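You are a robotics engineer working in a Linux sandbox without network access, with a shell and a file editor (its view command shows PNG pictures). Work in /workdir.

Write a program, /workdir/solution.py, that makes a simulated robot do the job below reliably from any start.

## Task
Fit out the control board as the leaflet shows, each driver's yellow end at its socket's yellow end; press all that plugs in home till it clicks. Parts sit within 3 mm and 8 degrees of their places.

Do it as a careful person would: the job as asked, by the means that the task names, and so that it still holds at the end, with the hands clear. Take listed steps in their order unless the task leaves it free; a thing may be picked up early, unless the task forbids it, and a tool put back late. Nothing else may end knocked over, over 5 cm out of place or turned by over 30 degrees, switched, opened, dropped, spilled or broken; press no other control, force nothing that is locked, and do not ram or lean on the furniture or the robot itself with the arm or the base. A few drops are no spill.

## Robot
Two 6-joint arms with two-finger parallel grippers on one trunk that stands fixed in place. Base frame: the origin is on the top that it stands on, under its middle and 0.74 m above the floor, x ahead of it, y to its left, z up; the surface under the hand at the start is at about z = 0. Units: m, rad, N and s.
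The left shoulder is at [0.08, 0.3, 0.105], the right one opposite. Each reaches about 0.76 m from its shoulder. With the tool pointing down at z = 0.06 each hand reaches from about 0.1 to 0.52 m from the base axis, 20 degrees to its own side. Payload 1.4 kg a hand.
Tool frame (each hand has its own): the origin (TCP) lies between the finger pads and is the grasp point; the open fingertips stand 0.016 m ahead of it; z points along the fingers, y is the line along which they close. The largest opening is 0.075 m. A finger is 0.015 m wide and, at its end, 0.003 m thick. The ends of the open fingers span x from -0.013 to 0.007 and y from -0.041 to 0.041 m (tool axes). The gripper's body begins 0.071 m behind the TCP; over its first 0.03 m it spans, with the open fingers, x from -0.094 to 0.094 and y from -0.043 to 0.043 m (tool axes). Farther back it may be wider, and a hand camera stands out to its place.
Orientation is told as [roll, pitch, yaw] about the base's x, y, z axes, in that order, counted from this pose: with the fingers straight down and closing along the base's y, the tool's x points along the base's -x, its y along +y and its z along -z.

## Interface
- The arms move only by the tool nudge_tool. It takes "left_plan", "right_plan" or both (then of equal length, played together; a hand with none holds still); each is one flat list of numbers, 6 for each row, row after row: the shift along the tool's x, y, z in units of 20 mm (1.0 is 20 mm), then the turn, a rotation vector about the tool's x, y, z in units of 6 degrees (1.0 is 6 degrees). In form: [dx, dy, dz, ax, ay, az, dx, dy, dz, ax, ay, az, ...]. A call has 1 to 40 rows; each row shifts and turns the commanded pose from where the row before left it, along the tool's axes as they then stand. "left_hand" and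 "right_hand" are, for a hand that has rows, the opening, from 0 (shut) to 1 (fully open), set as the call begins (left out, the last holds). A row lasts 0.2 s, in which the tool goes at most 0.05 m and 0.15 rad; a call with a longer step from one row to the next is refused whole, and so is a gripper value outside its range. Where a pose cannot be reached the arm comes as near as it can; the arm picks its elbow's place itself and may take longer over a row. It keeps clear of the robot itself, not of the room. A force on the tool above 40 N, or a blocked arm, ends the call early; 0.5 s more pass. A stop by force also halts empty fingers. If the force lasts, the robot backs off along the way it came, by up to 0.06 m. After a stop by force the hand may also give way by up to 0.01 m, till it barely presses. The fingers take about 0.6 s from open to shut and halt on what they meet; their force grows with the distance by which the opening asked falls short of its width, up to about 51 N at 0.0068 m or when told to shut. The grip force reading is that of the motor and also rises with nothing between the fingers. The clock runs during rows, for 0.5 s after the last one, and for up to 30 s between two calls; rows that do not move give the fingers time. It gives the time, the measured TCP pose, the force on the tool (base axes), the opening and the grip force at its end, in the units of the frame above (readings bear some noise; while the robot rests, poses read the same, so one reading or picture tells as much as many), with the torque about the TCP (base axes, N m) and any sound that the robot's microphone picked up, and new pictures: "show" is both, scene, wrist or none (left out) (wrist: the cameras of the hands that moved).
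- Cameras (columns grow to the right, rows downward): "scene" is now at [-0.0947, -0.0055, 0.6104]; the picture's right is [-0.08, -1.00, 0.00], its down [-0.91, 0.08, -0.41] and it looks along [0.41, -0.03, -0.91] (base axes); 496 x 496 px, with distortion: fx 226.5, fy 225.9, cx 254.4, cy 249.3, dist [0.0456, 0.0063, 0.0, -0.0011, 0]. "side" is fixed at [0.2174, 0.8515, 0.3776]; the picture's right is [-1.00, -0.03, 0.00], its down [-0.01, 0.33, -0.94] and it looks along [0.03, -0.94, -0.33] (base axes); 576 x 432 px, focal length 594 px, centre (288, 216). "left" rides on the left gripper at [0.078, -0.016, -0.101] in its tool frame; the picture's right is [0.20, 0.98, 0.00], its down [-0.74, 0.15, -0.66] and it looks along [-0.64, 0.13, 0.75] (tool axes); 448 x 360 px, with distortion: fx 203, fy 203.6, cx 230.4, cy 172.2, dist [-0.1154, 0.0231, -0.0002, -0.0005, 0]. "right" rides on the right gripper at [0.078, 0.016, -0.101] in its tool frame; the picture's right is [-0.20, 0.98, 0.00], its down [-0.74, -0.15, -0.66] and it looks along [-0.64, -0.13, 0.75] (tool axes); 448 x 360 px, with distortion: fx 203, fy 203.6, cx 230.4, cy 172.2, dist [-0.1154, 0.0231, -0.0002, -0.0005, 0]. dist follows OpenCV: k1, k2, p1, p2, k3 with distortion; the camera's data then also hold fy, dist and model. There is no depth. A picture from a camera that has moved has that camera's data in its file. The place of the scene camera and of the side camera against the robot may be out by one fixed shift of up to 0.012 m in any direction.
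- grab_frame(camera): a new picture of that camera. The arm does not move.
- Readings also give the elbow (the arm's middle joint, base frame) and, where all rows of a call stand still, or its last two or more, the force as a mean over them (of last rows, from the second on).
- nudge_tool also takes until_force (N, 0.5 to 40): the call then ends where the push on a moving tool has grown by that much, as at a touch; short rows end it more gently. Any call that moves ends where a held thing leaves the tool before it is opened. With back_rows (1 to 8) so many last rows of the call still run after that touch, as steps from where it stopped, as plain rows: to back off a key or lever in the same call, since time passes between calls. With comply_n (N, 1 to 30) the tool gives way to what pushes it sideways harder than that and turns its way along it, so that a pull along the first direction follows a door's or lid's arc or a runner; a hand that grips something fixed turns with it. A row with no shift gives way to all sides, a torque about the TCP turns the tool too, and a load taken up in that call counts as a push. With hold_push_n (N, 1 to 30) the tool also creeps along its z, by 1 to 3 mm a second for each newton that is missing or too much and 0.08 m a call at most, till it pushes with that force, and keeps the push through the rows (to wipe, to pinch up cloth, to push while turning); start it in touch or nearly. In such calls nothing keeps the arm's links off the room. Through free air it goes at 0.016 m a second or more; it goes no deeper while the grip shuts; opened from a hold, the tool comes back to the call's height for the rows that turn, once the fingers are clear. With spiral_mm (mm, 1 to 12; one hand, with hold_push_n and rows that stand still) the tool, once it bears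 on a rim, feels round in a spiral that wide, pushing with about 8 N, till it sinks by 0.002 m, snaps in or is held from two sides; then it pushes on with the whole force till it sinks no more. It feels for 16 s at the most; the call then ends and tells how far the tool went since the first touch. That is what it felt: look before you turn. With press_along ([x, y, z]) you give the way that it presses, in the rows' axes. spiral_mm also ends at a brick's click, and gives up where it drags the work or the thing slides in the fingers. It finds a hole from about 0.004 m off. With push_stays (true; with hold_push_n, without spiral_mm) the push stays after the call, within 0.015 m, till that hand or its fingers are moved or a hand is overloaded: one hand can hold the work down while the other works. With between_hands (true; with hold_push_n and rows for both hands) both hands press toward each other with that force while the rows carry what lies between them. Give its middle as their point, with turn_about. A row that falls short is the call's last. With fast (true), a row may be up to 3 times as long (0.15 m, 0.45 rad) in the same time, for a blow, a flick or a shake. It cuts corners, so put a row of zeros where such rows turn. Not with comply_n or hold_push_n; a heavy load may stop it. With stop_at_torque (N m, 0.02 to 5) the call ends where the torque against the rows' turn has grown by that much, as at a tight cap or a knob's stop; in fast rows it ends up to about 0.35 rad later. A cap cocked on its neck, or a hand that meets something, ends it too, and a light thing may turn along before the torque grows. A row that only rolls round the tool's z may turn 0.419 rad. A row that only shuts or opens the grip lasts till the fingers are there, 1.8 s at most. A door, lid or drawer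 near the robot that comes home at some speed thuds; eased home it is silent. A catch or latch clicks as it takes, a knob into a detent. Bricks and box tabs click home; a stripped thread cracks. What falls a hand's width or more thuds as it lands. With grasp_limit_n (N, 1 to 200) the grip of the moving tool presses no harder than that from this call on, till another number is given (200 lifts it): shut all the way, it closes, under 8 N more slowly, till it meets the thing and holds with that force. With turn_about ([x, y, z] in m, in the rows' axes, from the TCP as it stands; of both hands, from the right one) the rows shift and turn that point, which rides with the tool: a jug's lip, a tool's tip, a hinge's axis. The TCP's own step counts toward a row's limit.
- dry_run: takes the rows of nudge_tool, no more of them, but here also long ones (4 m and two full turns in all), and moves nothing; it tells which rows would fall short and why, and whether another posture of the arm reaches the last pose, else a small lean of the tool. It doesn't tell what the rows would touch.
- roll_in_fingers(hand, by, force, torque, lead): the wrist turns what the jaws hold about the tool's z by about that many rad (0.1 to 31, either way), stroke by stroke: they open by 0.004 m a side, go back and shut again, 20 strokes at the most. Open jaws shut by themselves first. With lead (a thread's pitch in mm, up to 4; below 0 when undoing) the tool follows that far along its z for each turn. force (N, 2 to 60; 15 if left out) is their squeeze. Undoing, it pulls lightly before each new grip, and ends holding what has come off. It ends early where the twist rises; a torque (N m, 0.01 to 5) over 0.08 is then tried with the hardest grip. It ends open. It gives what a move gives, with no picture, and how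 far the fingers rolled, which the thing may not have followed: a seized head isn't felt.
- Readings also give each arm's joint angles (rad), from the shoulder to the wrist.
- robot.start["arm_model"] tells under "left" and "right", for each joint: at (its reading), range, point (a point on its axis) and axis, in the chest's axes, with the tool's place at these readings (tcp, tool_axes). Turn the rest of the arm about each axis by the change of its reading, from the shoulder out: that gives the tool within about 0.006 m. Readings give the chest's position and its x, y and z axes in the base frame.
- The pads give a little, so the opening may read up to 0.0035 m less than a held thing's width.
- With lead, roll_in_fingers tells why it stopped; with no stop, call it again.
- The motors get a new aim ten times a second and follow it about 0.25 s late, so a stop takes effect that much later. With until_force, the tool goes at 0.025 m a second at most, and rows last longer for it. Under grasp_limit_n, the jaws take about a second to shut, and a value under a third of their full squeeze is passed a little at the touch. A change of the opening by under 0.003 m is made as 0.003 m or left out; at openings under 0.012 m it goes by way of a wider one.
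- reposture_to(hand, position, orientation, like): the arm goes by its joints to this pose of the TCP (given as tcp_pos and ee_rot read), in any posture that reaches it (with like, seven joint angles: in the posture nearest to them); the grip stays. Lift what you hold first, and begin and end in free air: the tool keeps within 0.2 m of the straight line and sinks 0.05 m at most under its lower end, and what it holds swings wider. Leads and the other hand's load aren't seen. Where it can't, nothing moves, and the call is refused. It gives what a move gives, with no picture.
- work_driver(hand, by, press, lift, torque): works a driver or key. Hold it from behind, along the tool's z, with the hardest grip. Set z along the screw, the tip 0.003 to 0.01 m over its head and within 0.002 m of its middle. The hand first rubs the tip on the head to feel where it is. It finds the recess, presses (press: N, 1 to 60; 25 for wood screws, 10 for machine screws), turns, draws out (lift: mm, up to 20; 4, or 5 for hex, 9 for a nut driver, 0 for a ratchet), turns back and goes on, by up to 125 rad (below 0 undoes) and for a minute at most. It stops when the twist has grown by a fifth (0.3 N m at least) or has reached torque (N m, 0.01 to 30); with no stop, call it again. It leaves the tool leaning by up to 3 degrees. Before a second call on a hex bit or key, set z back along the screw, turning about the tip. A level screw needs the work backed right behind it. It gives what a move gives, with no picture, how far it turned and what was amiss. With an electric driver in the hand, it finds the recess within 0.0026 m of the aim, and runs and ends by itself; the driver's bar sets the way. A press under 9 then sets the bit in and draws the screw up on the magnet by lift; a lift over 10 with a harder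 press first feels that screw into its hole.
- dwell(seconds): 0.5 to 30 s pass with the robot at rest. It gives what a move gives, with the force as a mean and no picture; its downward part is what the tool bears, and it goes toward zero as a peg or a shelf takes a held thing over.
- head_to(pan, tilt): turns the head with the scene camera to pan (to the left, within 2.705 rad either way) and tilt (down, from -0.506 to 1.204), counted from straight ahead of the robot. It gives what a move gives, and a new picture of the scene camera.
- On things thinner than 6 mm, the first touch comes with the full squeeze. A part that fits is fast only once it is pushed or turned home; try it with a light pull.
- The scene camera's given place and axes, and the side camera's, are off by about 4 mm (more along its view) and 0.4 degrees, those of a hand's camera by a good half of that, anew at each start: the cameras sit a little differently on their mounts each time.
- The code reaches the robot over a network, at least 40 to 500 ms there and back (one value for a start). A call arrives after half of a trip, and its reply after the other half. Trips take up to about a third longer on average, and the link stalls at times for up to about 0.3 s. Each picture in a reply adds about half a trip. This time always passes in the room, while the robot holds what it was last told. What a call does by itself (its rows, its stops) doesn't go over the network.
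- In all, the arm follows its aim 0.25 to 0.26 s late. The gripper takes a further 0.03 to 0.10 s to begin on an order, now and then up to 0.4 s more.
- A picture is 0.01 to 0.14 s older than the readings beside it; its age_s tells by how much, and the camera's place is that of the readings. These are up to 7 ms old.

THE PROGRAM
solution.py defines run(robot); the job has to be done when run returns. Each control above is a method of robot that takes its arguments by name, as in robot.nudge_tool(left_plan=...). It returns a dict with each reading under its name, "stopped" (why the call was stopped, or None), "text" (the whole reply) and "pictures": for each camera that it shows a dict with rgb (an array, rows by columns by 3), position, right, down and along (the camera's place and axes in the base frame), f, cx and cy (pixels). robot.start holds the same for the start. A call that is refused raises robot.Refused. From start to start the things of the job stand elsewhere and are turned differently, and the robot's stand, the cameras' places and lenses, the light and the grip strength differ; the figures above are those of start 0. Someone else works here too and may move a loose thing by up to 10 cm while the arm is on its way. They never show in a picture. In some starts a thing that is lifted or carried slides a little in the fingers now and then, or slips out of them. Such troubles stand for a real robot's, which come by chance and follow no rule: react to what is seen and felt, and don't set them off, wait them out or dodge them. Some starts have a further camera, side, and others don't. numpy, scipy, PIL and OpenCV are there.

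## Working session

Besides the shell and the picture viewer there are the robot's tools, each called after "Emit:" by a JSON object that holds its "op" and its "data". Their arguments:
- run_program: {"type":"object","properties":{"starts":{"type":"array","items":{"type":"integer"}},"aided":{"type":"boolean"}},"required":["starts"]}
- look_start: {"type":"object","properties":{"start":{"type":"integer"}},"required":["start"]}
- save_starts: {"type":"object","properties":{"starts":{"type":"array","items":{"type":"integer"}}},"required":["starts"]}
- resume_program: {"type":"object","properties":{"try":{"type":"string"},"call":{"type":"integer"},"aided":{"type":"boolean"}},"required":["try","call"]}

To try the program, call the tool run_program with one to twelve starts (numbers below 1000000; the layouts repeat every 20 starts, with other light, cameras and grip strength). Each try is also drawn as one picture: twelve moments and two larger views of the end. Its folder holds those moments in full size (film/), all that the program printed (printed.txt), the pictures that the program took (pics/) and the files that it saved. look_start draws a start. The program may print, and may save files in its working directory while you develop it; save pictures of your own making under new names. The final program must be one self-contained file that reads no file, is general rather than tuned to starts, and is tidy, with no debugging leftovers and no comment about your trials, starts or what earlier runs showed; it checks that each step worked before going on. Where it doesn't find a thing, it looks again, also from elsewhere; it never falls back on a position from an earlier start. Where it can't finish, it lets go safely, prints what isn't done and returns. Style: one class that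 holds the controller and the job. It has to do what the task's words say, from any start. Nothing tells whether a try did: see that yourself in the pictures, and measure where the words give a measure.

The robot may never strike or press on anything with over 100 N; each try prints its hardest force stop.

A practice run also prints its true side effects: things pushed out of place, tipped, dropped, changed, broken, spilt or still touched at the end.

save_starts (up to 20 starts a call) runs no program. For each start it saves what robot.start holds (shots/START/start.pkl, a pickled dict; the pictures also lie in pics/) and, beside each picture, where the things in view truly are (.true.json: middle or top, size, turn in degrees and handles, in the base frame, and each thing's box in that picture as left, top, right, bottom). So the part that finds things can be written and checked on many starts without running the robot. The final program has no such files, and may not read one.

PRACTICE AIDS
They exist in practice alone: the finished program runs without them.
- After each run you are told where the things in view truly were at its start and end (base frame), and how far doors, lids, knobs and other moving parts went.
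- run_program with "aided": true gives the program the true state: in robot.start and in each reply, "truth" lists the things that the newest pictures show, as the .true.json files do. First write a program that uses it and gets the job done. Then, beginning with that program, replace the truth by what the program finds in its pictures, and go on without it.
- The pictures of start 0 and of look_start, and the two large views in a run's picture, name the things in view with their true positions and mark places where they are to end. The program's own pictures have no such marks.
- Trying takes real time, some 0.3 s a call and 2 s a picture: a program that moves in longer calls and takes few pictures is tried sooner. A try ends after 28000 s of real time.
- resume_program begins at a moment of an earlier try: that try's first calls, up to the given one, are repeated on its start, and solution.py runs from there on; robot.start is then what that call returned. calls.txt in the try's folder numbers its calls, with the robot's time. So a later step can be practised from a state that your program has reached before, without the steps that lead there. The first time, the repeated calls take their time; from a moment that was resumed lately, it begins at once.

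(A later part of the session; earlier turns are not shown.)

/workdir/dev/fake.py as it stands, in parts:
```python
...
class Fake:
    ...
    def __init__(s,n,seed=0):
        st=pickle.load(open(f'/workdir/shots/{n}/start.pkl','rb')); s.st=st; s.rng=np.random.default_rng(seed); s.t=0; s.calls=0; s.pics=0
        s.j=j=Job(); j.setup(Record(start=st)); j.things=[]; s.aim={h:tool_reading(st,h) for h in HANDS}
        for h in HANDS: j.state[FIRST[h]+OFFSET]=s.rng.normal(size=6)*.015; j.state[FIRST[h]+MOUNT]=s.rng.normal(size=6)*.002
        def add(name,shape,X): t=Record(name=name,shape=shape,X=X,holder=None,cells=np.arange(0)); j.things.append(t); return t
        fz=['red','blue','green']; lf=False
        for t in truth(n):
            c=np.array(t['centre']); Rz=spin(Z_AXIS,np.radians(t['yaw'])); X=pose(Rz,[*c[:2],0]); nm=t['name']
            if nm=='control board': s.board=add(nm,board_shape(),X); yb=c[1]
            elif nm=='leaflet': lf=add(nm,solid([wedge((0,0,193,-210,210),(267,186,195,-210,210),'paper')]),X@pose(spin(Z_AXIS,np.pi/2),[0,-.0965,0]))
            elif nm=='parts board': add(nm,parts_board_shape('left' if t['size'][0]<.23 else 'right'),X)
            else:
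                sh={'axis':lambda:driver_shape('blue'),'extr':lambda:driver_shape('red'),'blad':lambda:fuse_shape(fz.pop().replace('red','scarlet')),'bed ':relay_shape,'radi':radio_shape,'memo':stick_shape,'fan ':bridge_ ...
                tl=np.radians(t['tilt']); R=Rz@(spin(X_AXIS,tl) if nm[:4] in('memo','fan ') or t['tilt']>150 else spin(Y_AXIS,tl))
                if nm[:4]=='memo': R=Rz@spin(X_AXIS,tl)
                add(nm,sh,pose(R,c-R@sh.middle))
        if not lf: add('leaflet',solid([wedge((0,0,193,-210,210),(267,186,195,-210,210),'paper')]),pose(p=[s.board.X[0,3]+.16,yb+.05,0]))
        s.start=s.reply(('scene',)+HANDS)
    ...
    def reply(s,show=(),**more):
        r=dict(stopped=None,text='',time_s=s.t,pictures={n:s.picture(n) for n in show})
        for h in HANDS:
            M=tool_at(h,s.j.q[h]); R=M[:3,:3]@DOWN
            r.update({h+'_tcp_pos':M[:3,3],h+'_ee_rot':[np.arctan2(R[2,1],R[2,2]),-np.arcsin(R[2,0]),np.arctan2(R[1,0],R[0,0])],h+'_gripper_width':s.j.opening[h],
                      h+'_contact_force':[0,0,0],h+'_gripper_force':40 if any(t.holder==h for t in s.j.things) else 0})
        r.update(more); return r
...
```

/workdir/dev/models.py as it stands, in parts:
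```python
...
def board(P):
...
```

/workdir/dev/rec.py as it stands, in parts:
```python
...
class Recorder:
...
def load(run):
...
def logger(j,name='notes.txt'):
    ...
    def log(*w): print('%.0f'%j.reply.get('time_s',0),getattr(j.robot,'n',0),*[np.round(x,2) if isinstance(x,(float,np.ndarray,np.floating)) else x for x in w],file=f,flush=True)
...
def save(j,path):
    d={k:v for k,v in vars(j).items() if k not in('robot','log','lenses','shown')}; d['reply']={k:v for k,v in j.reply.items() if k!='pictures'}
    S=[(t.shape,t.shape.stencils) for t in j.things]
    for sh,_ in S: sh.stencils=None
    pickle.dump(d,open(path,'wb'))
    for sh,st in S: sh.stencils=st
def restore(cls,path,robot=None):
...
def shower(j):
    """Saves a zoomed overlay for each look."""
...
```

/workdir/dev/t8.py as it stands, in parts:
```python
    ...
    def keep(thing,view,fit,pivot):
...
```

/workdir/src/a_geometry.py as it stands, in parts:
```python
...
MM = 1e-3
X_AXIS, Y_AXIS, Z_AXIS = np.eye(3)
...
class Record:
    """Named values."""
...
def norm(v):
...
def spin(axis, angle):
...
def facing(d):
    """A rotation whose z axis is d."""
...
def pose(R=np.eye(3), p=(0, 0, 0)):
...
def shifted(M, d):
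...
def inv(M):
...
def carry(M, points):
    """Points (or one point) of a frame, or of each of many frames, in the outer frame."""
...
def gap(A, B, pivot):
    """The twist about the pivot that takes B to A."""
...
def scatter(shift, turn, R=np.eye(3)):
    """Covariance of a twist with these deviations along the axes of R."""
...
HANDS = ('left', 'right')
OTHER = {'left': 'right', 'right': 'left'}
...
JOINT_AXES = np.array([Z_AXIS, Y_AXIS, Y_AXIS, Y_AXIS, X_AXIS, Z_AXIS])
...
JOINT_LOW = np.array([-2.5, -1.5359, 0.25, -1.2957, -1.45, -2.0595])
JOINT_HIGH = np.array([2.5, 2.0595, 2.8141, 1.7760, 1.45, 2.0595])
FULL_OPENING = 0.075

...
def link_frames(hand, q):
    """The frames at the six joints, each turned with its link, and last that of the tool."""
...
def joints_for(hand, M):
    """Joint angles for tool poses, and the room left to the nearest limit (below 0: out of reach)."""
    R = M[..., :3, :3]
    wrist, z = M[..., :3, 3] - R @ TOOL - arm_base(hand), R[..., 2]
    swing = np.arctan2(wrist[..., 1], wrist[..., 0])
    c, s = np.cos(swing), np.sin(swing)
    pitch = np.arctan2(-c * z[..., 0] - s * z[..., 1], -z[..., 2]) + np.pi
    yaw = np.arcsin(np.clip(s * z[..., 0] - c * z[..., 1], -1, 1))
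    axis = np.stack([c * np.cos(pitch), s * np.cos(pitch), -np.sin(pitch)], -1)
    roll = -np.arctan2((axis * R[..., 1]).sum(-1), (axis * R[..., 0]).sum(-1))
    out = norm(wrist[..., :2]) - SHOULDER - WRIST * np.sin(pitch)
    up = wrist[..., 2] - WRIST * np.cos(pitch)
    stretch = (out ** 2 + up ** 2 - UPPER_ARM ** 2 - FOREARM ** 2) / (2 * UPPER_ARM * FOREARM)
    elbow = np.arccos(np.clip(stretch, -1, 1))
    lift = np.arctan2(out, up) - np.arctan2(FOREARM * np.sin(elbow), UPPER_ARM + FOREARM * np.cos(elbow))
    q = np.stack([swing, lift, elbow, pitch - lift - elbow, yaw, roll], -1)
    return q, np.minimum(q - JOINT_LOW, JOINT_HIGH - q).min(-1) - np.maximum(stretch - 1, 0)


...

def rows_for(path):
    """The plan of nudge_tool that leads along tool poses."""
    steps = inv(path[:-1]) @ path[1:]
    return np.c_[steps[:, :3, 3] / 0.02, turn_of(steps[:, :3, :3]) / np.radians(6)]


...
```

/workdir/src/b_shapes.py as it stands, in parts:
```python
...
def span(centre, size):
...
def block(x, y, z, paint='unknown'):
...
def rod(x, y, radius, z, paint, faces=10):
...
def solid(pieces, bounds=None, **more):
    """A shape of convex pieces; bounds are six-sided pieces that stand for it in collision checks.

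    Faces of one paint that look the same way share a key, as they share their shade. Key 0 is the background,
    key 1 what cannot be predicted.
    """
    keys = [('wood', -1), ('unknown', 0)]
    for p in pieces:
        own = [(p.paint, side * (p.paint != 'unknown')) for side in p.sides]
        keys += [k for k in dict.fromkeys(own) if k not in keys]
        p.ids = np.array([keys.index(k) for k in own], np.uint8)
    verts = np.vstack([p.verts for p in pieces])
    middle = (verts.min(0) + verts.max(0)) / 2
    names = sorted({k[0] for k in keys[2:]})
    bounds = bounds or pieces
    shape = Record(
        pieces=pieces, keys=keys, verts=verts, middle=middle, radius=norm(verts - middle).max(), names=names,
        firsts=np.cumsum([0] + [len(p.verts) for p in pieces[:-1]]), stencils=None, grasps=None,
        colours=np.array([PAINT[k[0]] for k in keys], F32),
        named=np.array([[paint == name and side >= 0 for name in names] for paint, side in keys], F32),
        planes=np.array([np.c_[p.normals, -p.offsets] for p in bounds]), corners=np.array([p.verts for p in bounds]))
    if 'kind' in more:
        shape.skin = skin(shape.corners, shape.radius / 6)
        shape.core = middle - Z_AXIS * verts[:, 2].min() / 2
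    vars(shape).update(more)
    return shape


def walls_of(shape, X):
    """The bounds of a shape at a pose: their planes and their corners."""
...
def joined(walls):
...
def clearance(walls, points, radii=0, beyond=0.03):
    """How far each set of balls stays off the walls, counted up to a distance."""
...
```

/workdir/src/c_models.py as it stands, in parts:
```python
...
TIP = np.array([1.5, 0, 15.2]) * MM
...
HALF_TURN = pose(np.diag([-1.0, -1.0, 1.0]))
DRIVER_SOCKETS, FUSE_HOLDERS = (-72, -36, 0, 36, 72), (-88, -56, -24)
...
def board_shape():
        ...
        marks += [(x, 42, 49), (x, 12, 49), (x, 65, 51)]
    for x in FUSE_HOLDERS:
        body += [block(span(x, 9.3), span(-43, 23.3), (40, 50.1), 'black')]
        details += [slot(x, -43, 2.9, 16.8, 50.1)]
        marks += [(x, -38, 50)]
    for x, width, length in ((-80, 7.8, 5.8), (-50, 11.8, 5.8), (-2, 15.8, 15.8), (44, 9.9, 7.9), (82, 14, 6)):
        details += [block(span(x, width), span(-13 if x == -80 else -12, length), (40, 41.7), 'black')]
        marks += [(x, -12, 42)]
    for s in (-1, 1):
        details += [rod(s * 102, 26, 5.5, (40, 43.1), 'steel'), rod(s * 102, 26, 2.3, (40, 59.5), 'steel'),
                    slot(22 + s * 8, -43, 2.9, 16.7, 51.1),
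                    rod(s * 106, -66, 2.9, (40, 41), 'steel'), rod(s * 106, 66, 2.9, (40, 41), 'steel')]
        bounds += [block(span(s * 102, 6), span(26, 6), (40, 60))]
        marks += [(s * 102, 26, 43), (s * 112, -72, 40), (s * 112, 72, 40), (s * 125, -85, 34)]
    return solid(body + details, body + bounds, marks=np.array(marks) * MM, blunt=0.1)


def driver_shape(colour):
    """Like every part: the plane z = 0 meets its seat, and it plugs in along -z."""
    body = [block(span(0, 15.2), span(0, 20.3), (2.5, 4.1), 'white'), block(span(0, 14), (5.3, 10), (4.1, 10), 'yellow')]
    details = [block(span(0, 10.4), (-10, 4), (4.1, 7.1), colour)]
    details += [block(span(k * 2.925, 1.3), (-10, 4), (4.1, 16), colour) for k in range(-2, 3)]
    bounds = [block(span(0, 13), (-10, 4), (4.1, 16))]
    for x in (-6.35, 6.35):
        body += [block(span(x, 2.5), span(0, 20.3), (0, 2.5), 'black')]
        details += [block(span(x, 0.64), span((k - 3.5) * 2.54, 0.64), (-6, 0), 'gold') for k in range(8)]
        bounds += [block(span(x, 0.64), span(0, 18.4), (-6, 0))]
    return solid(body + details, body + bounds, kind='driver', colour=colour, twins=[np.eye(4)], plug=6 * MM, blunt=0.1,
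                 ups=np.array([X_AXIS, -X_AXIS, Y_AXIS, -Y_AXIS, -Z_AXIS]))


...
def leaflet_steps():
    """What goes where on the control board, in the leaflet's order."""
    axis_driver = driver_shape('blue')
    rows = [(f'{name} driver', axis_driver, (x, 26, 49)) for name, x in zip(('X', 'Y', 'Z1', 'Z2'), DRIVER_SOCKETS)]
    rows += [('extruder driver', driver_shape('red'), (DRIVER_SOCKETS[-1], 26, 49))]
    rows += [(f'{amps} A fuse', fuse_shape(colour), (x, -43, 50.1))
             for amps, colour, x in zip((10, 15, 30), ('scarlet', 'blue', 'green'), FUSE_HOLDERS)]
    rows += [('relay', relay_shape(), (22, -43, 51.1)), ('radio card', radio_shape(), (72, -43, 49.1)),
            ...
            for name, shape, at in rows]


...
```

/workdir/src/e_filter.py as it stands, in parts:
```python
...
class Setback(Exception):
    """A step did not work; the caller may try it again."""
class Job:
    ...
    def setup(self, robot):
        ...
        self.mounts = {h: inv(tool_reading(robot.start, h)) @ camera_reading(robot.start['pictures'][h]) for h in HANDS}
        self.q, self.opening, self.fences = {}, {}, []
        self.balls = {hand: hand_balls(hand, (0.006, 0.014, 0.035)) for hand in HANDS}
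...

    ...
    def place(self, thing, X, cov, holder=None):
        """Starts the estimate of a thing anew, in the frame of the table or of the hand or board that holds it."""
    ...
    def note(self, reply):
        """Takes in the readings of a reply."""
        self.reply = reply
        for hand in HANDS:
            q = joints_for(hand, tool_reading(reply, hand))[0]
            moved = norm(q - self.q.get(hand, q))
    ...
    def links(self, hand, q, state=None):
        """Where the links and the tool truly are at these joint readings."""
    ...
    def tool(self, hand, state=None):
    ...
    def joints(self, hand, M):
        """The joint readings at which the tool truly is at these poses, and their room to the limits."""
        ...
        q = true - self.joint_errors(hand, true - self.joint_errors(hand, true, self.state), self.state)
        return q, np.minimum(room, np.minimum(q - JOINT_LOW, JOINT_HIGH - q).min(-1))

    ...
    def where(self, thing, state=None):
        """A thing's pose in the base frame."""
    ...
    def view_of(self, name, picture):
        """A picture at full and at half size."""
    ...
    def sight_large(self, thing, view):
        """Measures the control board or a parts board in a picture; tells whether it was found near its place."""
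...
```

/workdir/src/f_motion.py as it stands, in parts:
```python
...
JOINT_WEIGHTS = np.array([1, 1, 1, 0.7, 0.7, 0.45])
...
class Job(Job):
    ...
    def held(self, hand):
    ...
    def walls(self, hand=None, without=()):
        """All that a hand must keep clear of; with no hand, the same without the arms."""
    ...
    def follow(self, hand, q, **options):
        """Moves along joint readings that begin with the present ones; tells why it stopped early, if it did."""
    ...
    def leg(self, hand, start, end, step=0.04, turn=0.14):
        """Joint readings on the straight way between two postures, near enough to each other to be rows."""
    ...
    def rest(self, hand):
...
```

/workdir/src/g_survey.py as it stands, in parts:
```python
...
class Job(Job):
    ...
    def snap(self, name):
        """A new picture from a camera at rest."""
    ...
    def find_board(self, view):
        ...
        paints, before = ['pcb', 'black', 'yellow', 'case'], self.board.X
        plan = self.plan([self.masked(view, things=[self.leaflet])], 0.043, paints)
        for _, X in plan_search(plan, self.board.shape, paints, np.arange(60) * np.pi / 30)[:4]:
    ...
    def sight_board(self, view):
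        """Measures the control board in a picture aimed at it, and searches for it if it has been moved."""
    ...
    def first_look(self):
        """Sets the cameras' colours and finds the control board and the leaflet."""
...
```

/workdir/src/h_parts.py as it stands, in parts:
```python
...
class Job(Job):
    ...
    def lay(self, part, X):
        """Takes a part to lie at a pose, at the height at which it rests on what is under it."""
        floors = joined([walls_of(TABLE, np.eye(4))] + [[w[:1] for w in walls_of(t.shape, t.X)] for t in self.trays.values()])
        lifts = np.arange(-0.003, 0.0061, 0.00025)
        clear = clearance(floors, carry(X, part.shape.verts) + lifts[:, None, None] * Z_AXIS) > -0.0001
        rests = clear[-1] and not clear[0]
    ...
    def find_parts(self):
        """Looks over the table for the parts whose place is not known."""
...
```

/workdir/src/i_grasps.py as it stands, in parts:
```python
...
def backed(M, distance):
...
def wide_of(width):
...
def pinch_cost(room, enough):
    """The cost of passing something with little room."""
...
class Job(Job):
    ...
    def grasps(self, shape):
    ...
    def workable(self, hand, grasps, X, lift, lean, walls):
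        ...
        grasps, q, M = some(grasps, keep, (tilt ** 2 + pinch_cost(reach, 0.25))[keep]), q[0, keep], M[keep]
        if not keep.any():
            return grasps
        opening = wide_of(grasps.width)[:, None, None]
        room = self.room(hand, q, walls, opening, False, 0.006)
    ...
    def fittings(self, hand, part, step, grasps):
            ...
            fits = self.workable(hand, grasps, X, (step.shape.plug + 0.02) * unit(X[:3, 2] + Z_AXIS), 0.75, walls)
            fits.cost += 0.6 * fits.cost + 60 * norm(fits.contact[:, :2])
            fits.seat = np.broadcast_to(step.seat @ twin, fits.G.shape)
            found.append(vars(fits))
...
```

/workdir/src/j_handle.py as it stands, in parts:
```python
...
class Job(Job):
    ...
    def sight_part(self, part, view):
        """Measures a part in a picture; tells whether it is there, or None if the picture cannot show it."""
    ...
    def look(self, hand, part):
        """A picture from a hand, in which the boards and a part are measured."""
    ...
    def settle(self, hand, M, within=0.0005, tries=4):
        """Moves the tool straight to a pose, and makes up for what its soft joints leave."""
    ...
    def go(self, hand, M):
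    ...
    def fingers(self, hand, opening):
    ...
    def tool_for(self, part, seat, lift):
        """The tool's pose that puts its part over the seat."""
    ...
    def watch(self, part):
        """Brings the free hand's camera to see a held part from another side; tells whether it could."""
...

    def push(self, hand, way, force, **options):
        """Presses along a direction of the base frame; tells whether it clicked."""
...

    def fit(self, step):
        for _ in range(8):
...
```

View /workdir/v/a.png

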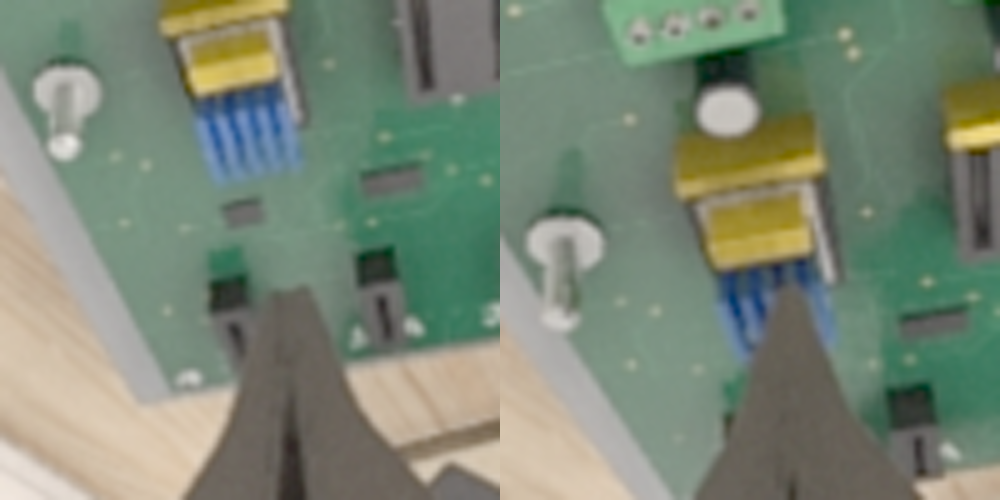

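```bash
cd /workdir; cat > dev/t30.py <<'E'
from rec import *
from j_handle import *
cv2.setNumThreads(1)
import glob
for run in sys.argv[1:]:
    o=restore(Job,glob.glob(f'runs/{run}/job_*.pkl')[0]); L=load(run); j=Job(); j.setup(Record(start=L[0][2])); j.log=lambda *a:None; j.gains=o.gains
    j.state[:60]=o.state[:60]
    j.place(j.board,o.board.X,scatter([.003,.003,.004],[.001,.001,.02]))
    for h in HANDS: j.place(j.trays[h],o.trays[h].X,scatter([.003,.003,.0001],[.0005,.0005,.02]))
    n=int(glob.glob(f'runs/{run}/job_*.pkl')[0].split('_')[-1][:-4]); ok=0
    for name,kw,r in L[1:n]:
        if name!='nudge_tool': continue
        j.note(r)
        for h,p in r['pictures'].items():
            v=j.view_of(h,p)
            for t in (j.board,*j.trays.values()): ok+=j.sight_large(t,v)
    print(run,ok,'board z %.2f +- %.2f'%(j.board.X[2,3]*1e3,j.cov[j.board.cells[2],j.board.cells[2]]**.5*1e3),flush=True)
E
python3 dev/t30.py 013_start0 013_start3 012_start1 012_start2 012_start4 012_start5 012_start6
```

```text
013_start0 30 board z 3.01 +- 0.28
013_start3 40 board z 2.69 +- 0.23
012_start1 31 board z 3.10 +- 0.31
012_start2 31 board z 2.75 +- 0.28
012_start4 31 board z 2.56 +- 0.27
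012_start5 51 board z 2.42 +- 0.19
012_start6 33 board z 2.53 +- 0.21
```

```bash
cd /workdir; python3 - <<'E'
import re
def sub(path,a,b,n=1):
    s=open(path).read(); assert a in s,(path,a); open(path,'w').write(s.replace(a,b,n))
sub('src/c_models.py',"""    for s in (-1, 1):
        details += [rod(s * 102""","""    for s in (-1, 1):
        details += [block(span(s * 105, 10), (-70, 70), (-2.9, 0))]
        details += [rod(s * 102""")
sub('src/c_models.py',"(x, 26, 49)) for name","(x, 26, 46)) for name")
sub('src/c_models.py',"(DRIVER_SOCKETS[-1], 26, 49))]","(DRIVER_SOCKETS[-1], 26, 46))]")
sub('src/c_models.py',"twins=[np.eye(4)], plug=6 * MM","twins=[np.eye(4)], plug=9 * MM")
sub('src/g_survey.py',"things=[self.leaflet])], 0.043, paints)","things=[self.leaflet])], 0.046, paints)")
sub('src/h_parts.py',"""[[w[:1] for w in walls_of(t.shape, t.X)] for t in self.trays.values()])
        lifts = np.arange(-0.003, 0.0061, 0.00025)""","""[walls_of(t.shape, t.X) for t in self.trays.values()])
        lifts = np.arange(-0.0025, 0.0026, 0.00025)""")
sub('src/h_parts.py',"clearance(floors, carry(X, part.shape.verts) + lifts","clearance(floors, carry(X, part.shape.skin) + lifts")
sub('src/a_geometry.py',"FULL_OPENING = 0.075","JOINT_STIFFNESS = np.array([80, 80, 80, 10, 10, 10])\nFULL_OPENING = 0.075")
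sub('src/a_geometry.py',"def rows_for(path):",'''def strain(hand, q, point, force):
    """How far the joints' aims must lie beyond a posture for a point to press with a force."""
    frames = link_frames(hand, q)[..., :6, :3, :]
    axes = (frames[..., :3] @ JOINT_AXES[..., None])[..., 0]
    return np.cross(axes, point[..., None, :] - frames[..., 3]) @ force / JOINT_STIFFNESS


def joint_room(q):
    return np.minimum(q - JOINT_LOW, JOINT_HIGH - q).min(-1)


def rows_for(path):''')
sub('src/a_geometry.py',"return q, np.minimum(q - JOINT_LOW, JOINT_HIGH - q).min(-1) - np.maximum(stretch - 1, 0)","return q, joint_room(q) - np.maximum(stretch - 1, 0)")
sub('src/e_filter.py',"np.minimum(room, np.minimum(q - JOINT_LOW, JOINT_HIGH - q).min(-1))","np.minimum(room, joint_room(q))")
sub('src/e_filter.py',"""        self.reply = reply
""","""        self.reply = reply
        self.clicks += any(sound in str(reply.get('heard')) for sound in ('snap', 'click'))
""")
sub('src/e_filter.py',"self.q, self.opening, self.fences = {}, {}, []","self.q, self.opening, self.fences, self.clicks = {}, {}, [], 0")
sub('src/i_grasps.py',"""        if not keep.any():
            return grasps
""","""        grasps.q = q
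        if not keep.any():
            return grasps
""")
sub('src/i_grasps.py',"""            fits.cost += 0.6 * fits.cost + 60 * norm(fits.contact[:, :2])
""","""            aim = strain(hand, fits.q, X[:3, 3], -18 * X[:3, 2])
            fits.cost += 0.6 * fits.cost + 60 * norm(fits.contact[:, :2]) + 1.5 * norm(aim) + 3 * (joint_room(fits.q + aim) < 0.03)
""")
s=open('src/j_handle.py').read()
i=s.index('    def push(self'); k=s.index('    def fit(self')
s=s[:i]+'''    def press(self, hand, point, way, travel, forces):
        """Moves the tool along a way, presses there ever harder till it clicks, and lets off; tells whether it clicked."""
        clicks, aim = self.clicks, self.q[hand]
        touch = self.joints(hand, shifted(self.tool(hand), way * travel))[0]
        for force in forces:
            aim, before = touch + strain(hand, touch, point, way * force), aim
            path = np.r_[self.leg(hand, before, touch, 0.004)[:-1], self.leg(hand, touch, aim, 0.008, 0.04)] if force == forces[0] else self.leg(hand, before, aim, 0.008, 0.04)
            stopped = self.follow(hand, np.r_[path, [aim] * 2])
            self.log('press', force, np.array(self.reply[hand + '_mean force']), gap(self.tool(hand), self.links(hand, touch)[-1], point) * 1e3, self.reply.get('heard', ''), (stopped or '')[:70])
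            if stopped:
                return self.clicks > clicks
            if self.clicks > clicks:
                break
        self.follow(hand, self.leg(hand, aim, self.q[hand], 0.02, 0.08))
        return self.clicks > clicks

    def seat_error(self, part, seat):
        """How a part lies against its seat, in the seat's axes."""
        return gap(inv(self.board.X @ seat) @ self.where(part), np.eye(4), np.zeros(3))

    def plug_in(self, part, seat):
        hand, plug = part.holder, part.shape.plug
        self.rest(OTHER[hand])
        self.go(hand, shifted(self.tool_for(part, seat, plug + 0.004), 0.035 * Z_AXIS))
        view = self.snap(hand)
        self.sight_board(view)
        self.sight_part(part, view)
        self.settle(hand, self.tool_for(part, seat, plug + 0.004), 0.001)
        eyes = [hand] + [OTHER[hand]] * self.watch(part)

        def depth():
            for eye in eyes:
                self.look(eye, part)
            self.log('SEAT', self.seat_error(part, seat) * 1e3)
            return plug - self.seat_error(part, seat)[2]

        depth()
        for _ in range(5):
            self.settle(hand, self.tool_for(part, seat, plug + 0.0015), 0.0005, 6)
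            X = self.where(part)
            clicked = self.press(hand, X[:3, 3], -X[:3, 2], 0.0045, [6])
            if depth() > 0.0015 or clicked:
                break
            self.settle(hand, self.where(part) @ pose(p=0.003 * Z_AXIS) @ inv(part.X), 0.001, 2)
        X = self.where(part)
        clicked = clicked or self.press(hand, X[:3, 3], -X[:3, 2], 0, [10, 14, 18, 22])
        depth()
        self.fingers(hand, wide_of(part.grasp.width))
        self.place(part, inv(self.board.X) @ self.where(part), scatter(0.001, 0.04), 'board')
        self.settle(hand, backed(self.tool(hand), 0.035), tries=1)
        depth()
        self.rest(OTHER[hand])
        if not clicked and part.shape.kind not in ('bridge', 'stick'):
            self.press_home(part, seat)

    def press_home(self, part, seat, count=1500):
        """Presses on a part's top with shut fingers."""
        top = carry(self.where(part), part.shape.top)
        way, options = -(self.board.X @ seat)[:3, 2], []
        for hand in HANDS:
            R = facing(way + 0.25 * self.rng.normal(size=(count, 3))) @ spin(Z_AXIS, self.rng.uniform(-np.pi, np.pi, count))
            tips = TIP + np.clip((way @ R)[:, :1] * 0.03, -0.004, 0.004) * X_AXIS
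            M = pose(R, top - (R @ tips[..., None])[..., 0])
            q, reach = self.joints(hand, np.array([M, shifted(M, -0.03 * way), shifted(M, 0.006 * way)]))
            aim = strain(hand, q[0], top, 30 * way)
            cost = 4 * norm(aim) + pinch_cost(reach.min(0), 0.25) + 0.1 * norm((q[0] - self.q[hand]) * JOINT_WEIGHTS)
            order = [k for k in np.argsort(cost) if reach[:, k].min() > 0.05 and joint_room(q[2, k] + aim[k]) > 0.03][:40]
            if order:
                room = self.room(hand, q[2, order], self.walls(None, [part]), 0)
                options += [(cost[k] + 2 * pinch_cost(r, 0.008), hand, inv(self.where(part)) @ M[k]) for k, r in zip(order, room) if r > 0.002]
        if not options:
            raise Setback(f'no hand can press on the {part.name}')
        cost, hand, G = min(options, key=lambda option: option[0])
        self.log('press home', hand, cost)
        self.rest(OTHER[hand])
        self.fingers(hand, 0)
        self.go(hand, shifted(self.where(part) @ G, -0.025 * way))
        for back in (0.008, 0.002):
            self.look(hand, part)
            self.settle(hand, shifted(self.where(part) @ G, -back * way), 0.0008)
        clicked = self.press(hand, carry(self.where(part), part.shape.top), way, 0.002, [12, 18, 22, 25, 28, 31, 34, 37])
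        if clicked:
            self.place(part, seat, scatter(0.001, 0.02), 'board')
        self.settle(hand, shifted(self.tool(hand), -0.025 * way), tries=1)
        self.look(hand, part)
        self.log('SEAT', self.seat_error(part, seat) * 1e3, clicked)

'''+s[k:]
open('src/j_handle.py','w').write(s)
sub('src/b_shapes.py',"        shape.core = middle","        shape.top = Z_AXIS * verts[:, 2].max()\n        shape.core = middle")
sub('src/c_models.py',"twins=[np.eye(4)], plug=9 * MM","top=np.array([0, -1.5, 16]) * MM, twins=[np.eye(4)], plug=9 * MM")
sub('src/h_parts.py','''        floors = joined(''','''        if part.shape.kind == 'stick' and X[2, 1] < 0:
            X = X @ HALF_TURN
        floors = joined(''')
E
cat > solution.py <<'E'
import sys; sys.path[:0]=['/workdir/dev']
from rec import *
from j_handle import *
def run(robot):
    cv2.setNumThreads(1); robot=Recorder(robot); j=Job(); j.setup(robot); logger(j); shower(j)
    j.first_look(); j.find_parts()
    print('missing',[p.name for p in j.parts if p.X is None],'cpu',int(time.process_time()))
    for k in (0,5,8,9,11,10):
        save(j,f'job_{robot.n}.pkl'); step=j.steps[k]
        ok=j.fit(step); print(step.name,ok)
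        if not ok and any(j.held(h) for h in HANDS): break
E
sed -i 's/    S=\[(t.shape,t.shape.stencils) for t in j.things\]/    S=[(t.shape,t.shape.stencils,t.shape.grasps) for t in j.things]/; s/for sh,_ in S: sh.stencils=None/for sh,*_ in S: sh.stencils=sh.grasps=None/; s/for sh,st in S: sh.stencils=st/for sh,st,gr in S: sh.stencils,sh.grasps=st,gr/' dev/rec.py
sed -i "s/h+'_contact_force':\[0,0,0\],/h+'_contact_force':[0,0,0],h+'_mean force':[0,0,0],/; s/s.board=add(nm,board_shape(),X)/s.board=add(nm,board_shape(),shifted(X,.0029*Z_AXIS))/" dev/fake.py
time python3 dev/tfake.py 0; grep "PLAN\|SETB\|home" /tmp/fk/notes.txt | cut -c1-160
```

```text
missing [] cpu 54
X driver False
10 A fuse False
relay False
radio card False
fan bridge True
FAKE: out of reach right [1.29 0.57 1.31 1.84 0.01 0.02] -0.060007482249977206
memory stick True
0 sim 507.8999999999986 321 125
154 76 PLAN X driver 2.22 ['left', 'right'] [np.float64(0.28499173065276867), np.float64(0.8088756538268322)]
170 87 PLAN X driver 2.17 ['left', 'right'] [np.float64(0.23148148148148148), np.float64(0.8088451716282512)]
196 102 PLAN X driver 0.81 ['right'] [np.float64(0.8094635010633888)]
219 119 SETBACK no hand can press on the driver
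219 119 PLAN 10 A fuse 3.36 ['right', 'left'] [np.float64(1.0151119256391683), np.float64(0.9068385738490117)]
229 129 PLAN 10 A fuse 3.27 ['right', 'left'] [np.float64(0.9259259259259259), np.float64(0.9068388487940867)]
251 144 PLAN 10 A fuse 0.91 ['left'] [np.float64(0.9102727531365817)]
275 161 SETBACK no hand can press on the fuse
275 161 PLAN relay 1.77 ['left', 'right'] [np.float64(0.21804154653452582), np.float64(0.5477533573407691)]
288 171 PLAN relay 1.7 ['left', 'right'] [np.float64(0.1497005988023952), np.float64(0.5475249005663656)]
314 186 PLAN relay 0.54 ['right'] [np.float64(0.5447196050509601)]
336 203 SETBACK no hand can press on the relay
336 203 PLAN radio card 0.43 ['left'] [np.float64(0.4317169250781088)]
351 214 PLAN radio card 0.43 ['left'] [np.float64(0.43118465276692997)]
373 231 SETBACK no hand can press on the radio
373 231 PLAN fan bridge 0.57 ['right'] [np.float64(0.5741589556591007)]
389 242 PLAN fan bridge 0.46 ['right'] [np.float64(0.46344863630997735)]
424 265 PLAN memory stick 3.53 ['right', 'left', 'right'] [np.float64(0.17857143293563513), np.float64(0.21551724137931033), np.float64(1.137470998880935)]
436 275 PLAN memory stick 3.59 ['right', 'left', 'right'] [np.float64(0.17857142857142858), np.float64(0.22321428571428573), np.float64(1.1373742444818717)]
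460 290 PLAN memory stick 2.4 ['left', 'right'] [np.float64(0.22321428571428573), np.float64(1.137752525393964)]
483 305 PLAN memory stick 1.13 ['right'] [np.float64(1.1307120400522521)]
real	1m45.030s
user	1m44.830s
sys	0m0.172s
```

```bash
cd /workdir; cat > dev/t31.py <<'E'
from rec import *
from j_handle import *
import glob
j=restore(Job,'/tmp/fk/job_119.pkl'); part=[p for p in j.parts if p.holder=='board'][0]; seat=j.steps[0].seat; count=1500; self=j
top = carry(self.where(part), part.shape.top); print(top, j.seat_error(part,seat))
way = -(self.board.X @ seat)[:3, 2]
for hand in HANDS:
    R = facing(way + 0.25 * self.rng.normal(size=(count, 3))) @ spin(Z_AXIS, self.rng.uniform(-np.pi, np.pi, count))
    tips = TIP + np.clip((way @ R)[:, :1] * 0.03, -0.004, 0.004) * X_AXIS
    M = pose(R, top - (R @ tips[..., None])[..., 0])
    q, reach = self.joints(hand, np.array([M, shifted(M, -0.03 * way), shifted(M, 0.006 * way)]))
    aim = strain(hand, q[0], top, 30 * way)
    cost = 4 * norm(aim) + pinch_cost(reach.min(0), 0.25) + 0.1 * norm((q[0] - self.q[hand]) * JOINT_WEIGHTS)
    order = [k for k in np.argsort(cost) if reach[:, k].min() > 0.05 and joint_room(q[2, k] + aim[k]) > 0.03][:40]
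    print(len(order),cost[order][:3],aim[order][:2],self.room(hand, q[2, order], self.walls(None, [part]), 0))
E
python3 dev/t31.py
```

```text
[ 0.27 -0.1   0.02] [ 0.03  0.04 -0.05  0.21 -0.15 -0.  ]
40 [0.97 0.97 0.97] [[-0.    0.16  0.09 -0.   -0.01 -0.  ]
 [-0.    0.16  0.1   0.01 -0.01 -0.  ]] [-0.02 -0.02 -0.02 -0.02 -0.02 -0.02 -0.02 -0.02 -0.02 -0.02 -0.02 -0.02 -0.02 -0.02 -0.02 -0.02 -0.02 -0.02 -0.02 -0.02 -0.02 -0.02 -0.02 -0.02 -0.02 -0.02 -0.02 -0.02 -0.02 -0.02 -0.02 -0.02 -0.02
 -0.02 -0.02 -0.02 -0.02 -0.02 -0.02 -0.02]
40 [0.58 0.58 0.59] [[ 0.    0.1   0.08 -0.03 -0.    0.  ]
 [ 0.    0.1   0.09  0.01  0.01 -0.  ]] [-0.02 -0.02 -0.02 -0.02 -0.02 -0.02 -0.02 -0.02 -0.02 -0.02 -0.02 -0.02 -0.02 -0.02 -0.02 -0.02 -0.02 -0.02 -0.02 -0.02 -0.02 -0.02 -0.02 -0.02 -0.02 -0.02 -0.02 -0.02 -0.02 -0.02 -0.02 -0.02 -0.02
 -0.02 -0.02 -0.02 -0.02 -0.02 -0.02 -0.02]
```

```bash
cd /workdir; grep -v large /tmp/fk/notes.txt | awk '$2>102 && $2<120' | sed 's/  */ /g' | cut -c1-170
```

```text
201 104 part driver right right area 681 colour 1.54 edges 1.6 cost 0.29 miss [-0.01 0.04 -0.08 -2.32 2.25 -0.83] odds -8.2
202 105 settle right 1 [ 0.02 -0.06 -0.04 -0.15 0.07 -0.15]
203 106 part driver right right area 682 colour 1.56 edges 1.49 cost 0.38 miss [ -0.02 0.12 -0.02 -12.25 1.46 1.67] odds -8.22
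203 106 SEAT [-0.07 -0.09 13.04 -1.22 0.9 -0.93]
204 107 settle right 1 [ 0.01 -0.01 -0.01 -0.02 0. -0.04]
206 108 press 6 [0 0 0] [ -8.52 -6.58 -12.71 -34.36 44.52 -0.41] 
207 110 part driver right right area 585 colour 1.7 edges 1.18 cost 0.42 miss [-0. 0.04 0.13 -1.97 0.31 2.68] odds -8.41
207 110 SEAT [ 6.29 8.9 -6.65 46.32 -32.53 -0.6 ]
209 111 press 10 [0 0 0] [-15.4 -11.92 -19.13 -56.85 73.58 -0.97] 
211 112 press 14 [0 0 0] [-21.82 -16.92 -26.14 -79.62 102.99 -1.52] 
212 113 press 18 [0 0 0] [ -28.36 -22.03 -32.78 -102.41 132.38 -2.17] 
214 114 press 22 [0 0 0] [ -35.02 -27.25 -39.05 -125.22 161.76 -2.92] 
216 116 SEAT [ 31.57 44.91 -45.57 212.6 -149.9 -3.62]
218 118 settle right 0 [ 0.07 0.02 0.01 0.13 -0.16 -0.17]
219 119 SEAT [ 31.57 44.91 -45.57 212.6 -149.9 -3.62]
219 119 SETBACK no hand can press on the driver
219 119 PLAN 10 A fuse 3.36 ['right', 'left'] [np.float64(1.0151119256391683), np.float64(0.9068385738490117)]
```

```bash
cd /workdir; python3 - <<'E'
def sub(path,a,b,n=1):
    s=open(path).read(); assert a in s,(path,a); open(path,'w').write(s.replace(a,b,n))
sub('src/j_handle.py',"""            if self.clicks > clicks:
                break
""","""            if self.clicks > clicks or norm(gap(self.tool(hand), self.links(hand, touch)[-1], point)[:3]) > 0.012:
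                break
""")
E
cat > dev/sub.py <<'E'
def sub(path,a,b,n=1):
    path='/workdir/'+path; s=open(path).read(); assert a in s,(path,a); open(path,'w').write(s.replace(a,b,n))
def between(path,a,b,new):
    path='/workdir/'+path; s=open(path).read(); i=s.index(a); k=s.index(b,i) if b else len(s); open(path,'w').write(s[:i]+new+s[k:])
E
cat > dev/notes.sh <<'E'
#!/bin/bash
# notes.sh run pattern
grep -a "$2" /workdir/runs/$1/notes.txt | sed 's/np.float64//g; s/\(\.[0-9][0-9]\)[0-9]*/\1/g; s/  */ /g; s/\[ /[/g' | cut -c1-${3:-170}
E
chmod +x dev/notes.sh
```

```text
(no output)
```

Emit:
{"op": "run_program", "data": {"starts": [0,2]}}

```text
start 0: the program ran to its end; ended at 753 s after 492 calls; force stops 0; side effects: cb fans is still touched; picture: runs/017_start0/film.png
truly, at the start (base frame, m): control board middle [0.248, -0.03, 0.03], turned 163.0 degrees; fan bridge middle [0.382, -0.28, 0.029], turned -72.0 degrees; axis driver module middle [0.199, 0.319, 0.017], turned 88.0 degrees; axis driver module middle [0.347, 0.221, 0.017], turned -110.0 degrees; axis driver module middle [0.188, 0.164, 0.017], turned 136.0 degrees; axis driver module middle [0.232, 0.29, 0.017], turned 90.0 degrees; extruder driver module middle [0.35, 0.343, 0.017], turned -101.0 degrees; blade fuse middle [0.222, -0.245, 0.011], turned 73.0 degrees; blade fuse middle [0.296, -0.297, 0.011], turned 169.0 degrees; blade fuse middle [0.228, -0.191, 0.011], turned -109.0 degrees; bed relay middle [0.405, 0.246, 0.023], turned 2.0 degrees; radio card middle [0.348, 0.187, 0.033], turned -95.0 degrees; memory stick middle [0.237, -0.385, 0.02], turned -90.0 degrees; parts board middle [0.295, -0.305, 0.01], turned -90.0 degrees; parts board middle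 [0.293, 0.248, 0.01], turned -95.0 degrees; leaflet middle [0.565, -0.043, 0.133], turned -91.0 degrees
truly, at the end (base frame, m): control board middle [0.248, -0.03, 0.03], turned 163.0 degrees; fan bridge middle [0.243, -0.058, 0.122], turned -17.0 degrees; axis driver module middle [0.199, 0.319, 0.017], turned 88.0 degrees; axis driver module middle [0.347, 0.221, 0.017], turned -110.0 degrees; axis driver module middle [0.188, 0.164, 0.017], turned 136.0 degrees; axis driver module middle [0.307, -0.077, 0.063], turned 163.0 degrees; extruder driver module middle [0.35, 0.343, 0.017], turned -101.0 degrees; blade fuse middle [0.345, -0.015, 0.056], turned 163.0 degrees; blade fuse middle [0.296, -0.297, 0.011], turned 169.0 degrees; blade fuse middle [0.261, -0.243, 0.011], turned -137.0 degrees; bed relay middle [0.239, 0.018, 0.062], turned -17.0 degrees; radio card middle [0.192, 0.032, 0.065], turned 163.0 degrees; memory stick middle [0.237, -0.385, 0.02], turned -90.0 degrees; parts board middle [0.293, 0.248, 0.01], turned -95.0 degrees; parts board middle [0.295, -0.305, 0.01], turned -90.0 degrees; leaflet middle [0.565, -0.043, 0.133], turned -91.0 degrees
missing ['fuse'] cpu 63
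X driver True
10 A fuse True
relay True
radio card True
fan bridge False

start 2: the program ran to its end; ended at 712 s after 449 calls; force stops 0; side effects: none; picture: runs/017_start2/film.png
truly, at the start (base frame, m): control board middle [0.391, 0.031, 0.03], turned 77.0 degrees; fan bridge middle [0.452, -0.371, 0.025], turned -102.0 degrees; axis driver module middle [0.185, 0.349, 0.008], turned -51.0 degrees; axis driver module middle [0.263, 0.254, 0.017], turned 11.0 degrees; axis driver module middle [0.471, 0.364, 0.017], turned -63.0 degrees; axis driver module middle [0.336, 0.238, 0.017], turned 22.0 degrees; extruder driver module middle [0.42, 0.397, 0.017], turned 173.0 degrees; blade fuse middle [0.302, -0.259, 0.011], turned -87.0 degrees; blade fuse middle [0.383, -0.379, 0.011], turned -47.0 degrees; blade fuse middle [0.33, -0.219, 0.011], turned -52.0 degrees; bed relay middle [0.416, 0.213, 0.023], turned -57.0 degrees; radio card middle [0.422, 0.253, 0.033], turned -88.0 degrees; memory stick middle [0.279, -0.346, 0.02], turned -106.0 degrees; parts board middle [0.36, 0.305, 0.01], turned -88.0 degrees; parts board middle [0.357, -0.286, 0.01], turned -106.0 degrees; leaflet middle [0.63, 0.06, 0.133], turned -89.0 degrees
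truly, at the end (base frame, m): control board middle [0.391, 0.031, 0.03], turned 77.0 degrees; fan bridge middle [0.452, -0.371, 0.025], turned -102.0 degrees; axis driver module middle [0.185, 0.349, 0.008], turned -51.0 degrees; axis driver module middle [0.349, -0.033, 0.056], turned 77.0 degrees; axis driver module middle [0.471, 0.364, 0.017], turned -63.0 degrees; axis driver module middle [0.336, 0.238, 0.017], turned 22.0 degrees; extruder driver module middle [0.42, 0.397, 0.017], turned 173.0 degrees; blade fuse middle [0.412, -0.064, 0.056], turned -103.0 degrees; blade fuse middle [0.383, -0.379, 0.011], turned -47.0 degrees; blade fuse middle [0.33, -0.219, 0.011], turned -52.0 degrees; bed relay middle [0.438, 0.043, 0.062], turned -104.0 degrees; radio card middle [0.449, 0.091, 0.065], turned -102.0 degrees; memory stick middle [0.279, -0.346, 0.02], turned -106.0 degrees; parts board middle [0.357, -0.286, 0.01], turned -106.0 degrees; parts board middle [0.36, 0.305, 0.01], turned -88.0 degrees; red tape gun middle [0.259, -0.405, -0.186], turned 0.0 degrees
missing [] cpu 62
X driver True
10 A fuse True
relay True
radio card True
fan bridge False
memory stick False
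```

```bash
cd /workdir; dev/notes.sh 017_start0 "PLAN\|SEAT\|press\|SETB\|shut" 130
```

```text
258 97 PLAN X driver 2.27 ['left', 'right'] [(0.29), (0.81)]
277 114 shut left 19.4 20.3 51.1
280 116 PLAN X driver 2.48 ['left', 'right'] [(0.29), (0.81)]
305 135 shut right 12.9 14.0 51.5
312 140 PLAN X driver 0.83 ['right'] [(0.83)]
322 146 SEAT [0.19 0.19 12.51 8.4 1.78 -0.86]
329 153 press 6 [-0.01 0.36 4.47] [-0.56 -1.5 1.22 -4.25 3.2 -1.28] 
331 155 SEAT [-0.54 1.27 8.7 10.95 1.87 -6.16]
340 163 press 6 [0.1 0.06 5.18] [0.42 0.11 1.03 -3.43 -4.96 -2.08] 
341 165 SEAT [-0.51 -0.7 7.85 5.39 5.56 -8.21]
351 174 press 6 [1.19 1.5 5.68] [1.56 -0.51 2.32 -1.38 -4.26 2.31] 
353 176 SEAT [-0.63 0.17 8.01 4.56 4.08 -2.19]
362 185 press 6 [-1.05 -0.96 4.62] [0.56 -0.33 0.62 -6.08 3.4 -8.29] 
364 187 SEAT [-0.62 -0.34 7.93 8.04 -0.51 -18.44]
374 196 press 6 [0.54 0.36 7.11] [-0.13 -0.03 -0.29 -5.78 5.53 3.55] 
375 198 SEAT [-0.16 -1.12 8.12 5.32 1.02 6.05]
380 201 press 10 [-0.38 0.25 7.87] [-2.9 -3.06 -3.96 -13.61 14.25 -0.96] 
381 202 press 14 [0.01 0.5 12.33] [-3.17 -3.37 -4.44 -17.92 13.44 -1.66] 
382 203 press 18 [-1.15 0.02 16.3 ] [-3.74 -3.8 -5.21 -23.23 12.92 -0.34] 
384 204 press 22 [0.05 1.58 19.05] [-4.09 -4.87 -5.59 -25.6 11.59 -3.04] 
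386 206 SEAT [1.62 1.27 8.98 26.84 -0.75 2.75]
390 209 SEAT [1.97 1.41 8.85 55.22 -9.89 16.13]
390 209 press home right 0.63
404 221 press 12 [-0.45 0.2 10.93] [0.13 0.87 0.34 5.62 -1.73 3.97] 
405 222 press 18 [-0.33 0.34 16.6 ] [0.12 0.56 -0.45 4.7 -1.48 1.97] 
407 223 press 22 [-0.21 0.84 21.12] [-0.13 0.53 -0.93 2.74 2.32 4.63] 
408 224 press 25 [-0.21 -0.05 23.05] [-0.94 0.31 -1.81 1.21 3.75 2.84] 
409 225 press 28 [-0.9 0.21 25.46] [-1.64 -0.78 -3.85 -4.8 10.87 1.9 ] 
411 226 press 31 [-0.43 1.15 27.22] [-1.81 -1.38 -6.17 -11.45 16.18 2.53] 
412 227 press 34 [-0.67 1.2 29.91] [-1.91 -1.48 -6.57 -11.45 16.18 2.53] 
413 228 press 37 [-0.96 0.47 32.84] [-2.1 -1.78 -6.97 -11.45 16.19 2.53] 
416 231 SEAT [2.06 1.53 9.09 54.88 -4.37 18.23] False
416 231 PLAN 10 A fuse 4.16 ['right', 'left'] [(1.21), (0.90)]
439 249 shut right 18.0 19.0 51.2
441 251 PLAN 10 A fuse 3.89 ['right', 'left'] [(0.96), (0.90)]
467 271 shut left 4.2 5.0 51.1
475 276 PLAN 10 A fuse 0.91 ['left'] [(0.90)]
486 283 SEAT [-0.47 0.47 9.5 8.89 5.03 2.56]
492 288 press 6 [0.68 -0.87 6.21] [-0.3 -0.62 0.7 1.87 -0.71 -2.02] 
494 290 SEAT [0.11 -0.6 6.5 5.23 -2.2 -2.02]
503 299 press 6 [-0.3 -0.4 7.36] [0.1 0.77 1.5 -3.81 -1.63 2.91] 
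505 301 SEAT [0.13 -0.39 5.51 -4.09 -7.28 1.6 ]
515 310 press 6 [0.1 -0.51 7.39] [-0.1 0.21 1.7 0. 0. 0. ] 
517 312 SEAT [0.12 -0.01 5.57 1.51 -0.05 0.14]
522 317 press 6 [0.31 -0.61 7.34] [-0.4 0.02 0.7 -0.34 -0.91 0.3 ] 
524 319 SEAT [0.04 0.26 5.53 3.14 -0.93 3.59]
533 327 press 6 [0.13 -0.36 6.75] [-0.22 -0.41 0.7 -1.87 0.72 -0.99] 
535 329 SEAT [0.08 -0.96 5.93 -0.85 2.66 3.3 ]
540 332 press 10 [0.4 0.05 8.67] [-0.48 0.74 -3.88 5.4 3.04 -3.55] 
541 333 press 14 [-0.48 0.11 12.29] [0.07 1.57 -5.07 7.32 5.35 -0.45] 
542 334 press 18 [0.68 -0.29 14.88] [-1.03 1.47 -9.94 21.22 11.21 1.27] snap 
544 336 SEAT [0.15 -0.22 0.02 16.81 13.08 3.18]
548 339 SEAT [0.12 -0.4 0.32 31.36 33.03 -24.41]
548 339 PLAN relay 1.62 ['left', 'right'] [(0.10), (0.51)]
573 357 shut left 26.9 28.0 51.5
575 359 PLAN relay 1.65 ['left', 'right'] [(0.10), (0.54)]
602 379 shut right 27.3 28.0 51.2
611 384 PLAN relay 0.55 ['right'] [(0.54)]
626 393 SEAT [-0.83 5.03 15.19 -53.68 -1.04 -20.93]
634 400 press 6 [0.02 -0.6 4.63] [-0.02 -0.9 1.92 -0.78 -2.8 -0.76] 
637 403 SEAT [-0.08 -0.71 7.64 -28.71 7.51 15.7 ]
645 410 press 6 [0.05 -0.35 5.43] [-0.66 -0.91 0.33 -5.26 -0.47 -0.43] 
648 413 SEAT [-0.17 1.22 6.79 27.05 -1.81 -5.08]
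651 414 press 10 [0.85 0.99 8.14] [0.15 -0.64 -1.48 -1.52 -1.57 -0.43] 
652 415 press 14 [-0.24 -0.02 10.75] [-0.37 -0.94 -3.36 -5.28 -0.44 -0.41] 
654 416 press 18 [0.29 0.39 14.42] [-0.58 -1.19 -4.85 -7.23 0.19 1.6 ] 
655 417 press 22 [0.76 0.24 16.24] [-1.31 -1.68 -8.32 -18.04 5.52 2.08] snap 
659 420 SEAT [-0.09 0.49 0.68 38.34 -2.1 -1.74]
665 424 SEAT [-0.28 0.25 0.33 22.92 25.04 -18.31]
668 425 PLAN radio card 0.44 ['left'] [(0.43)]
690 444 shut left 5.1 6.0 50.8
692 446 PLAN radio card 0.42 ['left'] [(0.42)]
703 453 SEAT [0.68 -0.79 9.54 -7.79 -2.9 0.01]
710 460 press 6 [-0.37 1.45 3.6 ] [0.29 -1.43 -1.17 -3.97 3.62 2.04] 
712 462 SEAT [0.46 -1.55 1.78 0.47 -0.85 -4.15]
715 463 press 10 [-0.48 0.68 8.42] [-1.21 -0.68 -2.77 -0.41 7.59 0.1 ] 
716 464 press 14 [-0.61 -0.57 12.33] [-1.01 -0.57 -6.16 2.82 10.66 0.14] snap 
718 466 SEAT [0.49 -1.88 -3.37 1.53 7.86 -4.25]
721 469 SEAT [0.39 -2.15 -4.43 6.62 12.25 -20.63]
721 469 PLAN fan bridge 0.57 ['right'] [(0.57)]
746 487 shut right 45.4 46.0 51.1
748 489 PLAN fan bridge 0.46 ['right'] [(0.45)]
752 492 SETBACK the control board is not where it was
```

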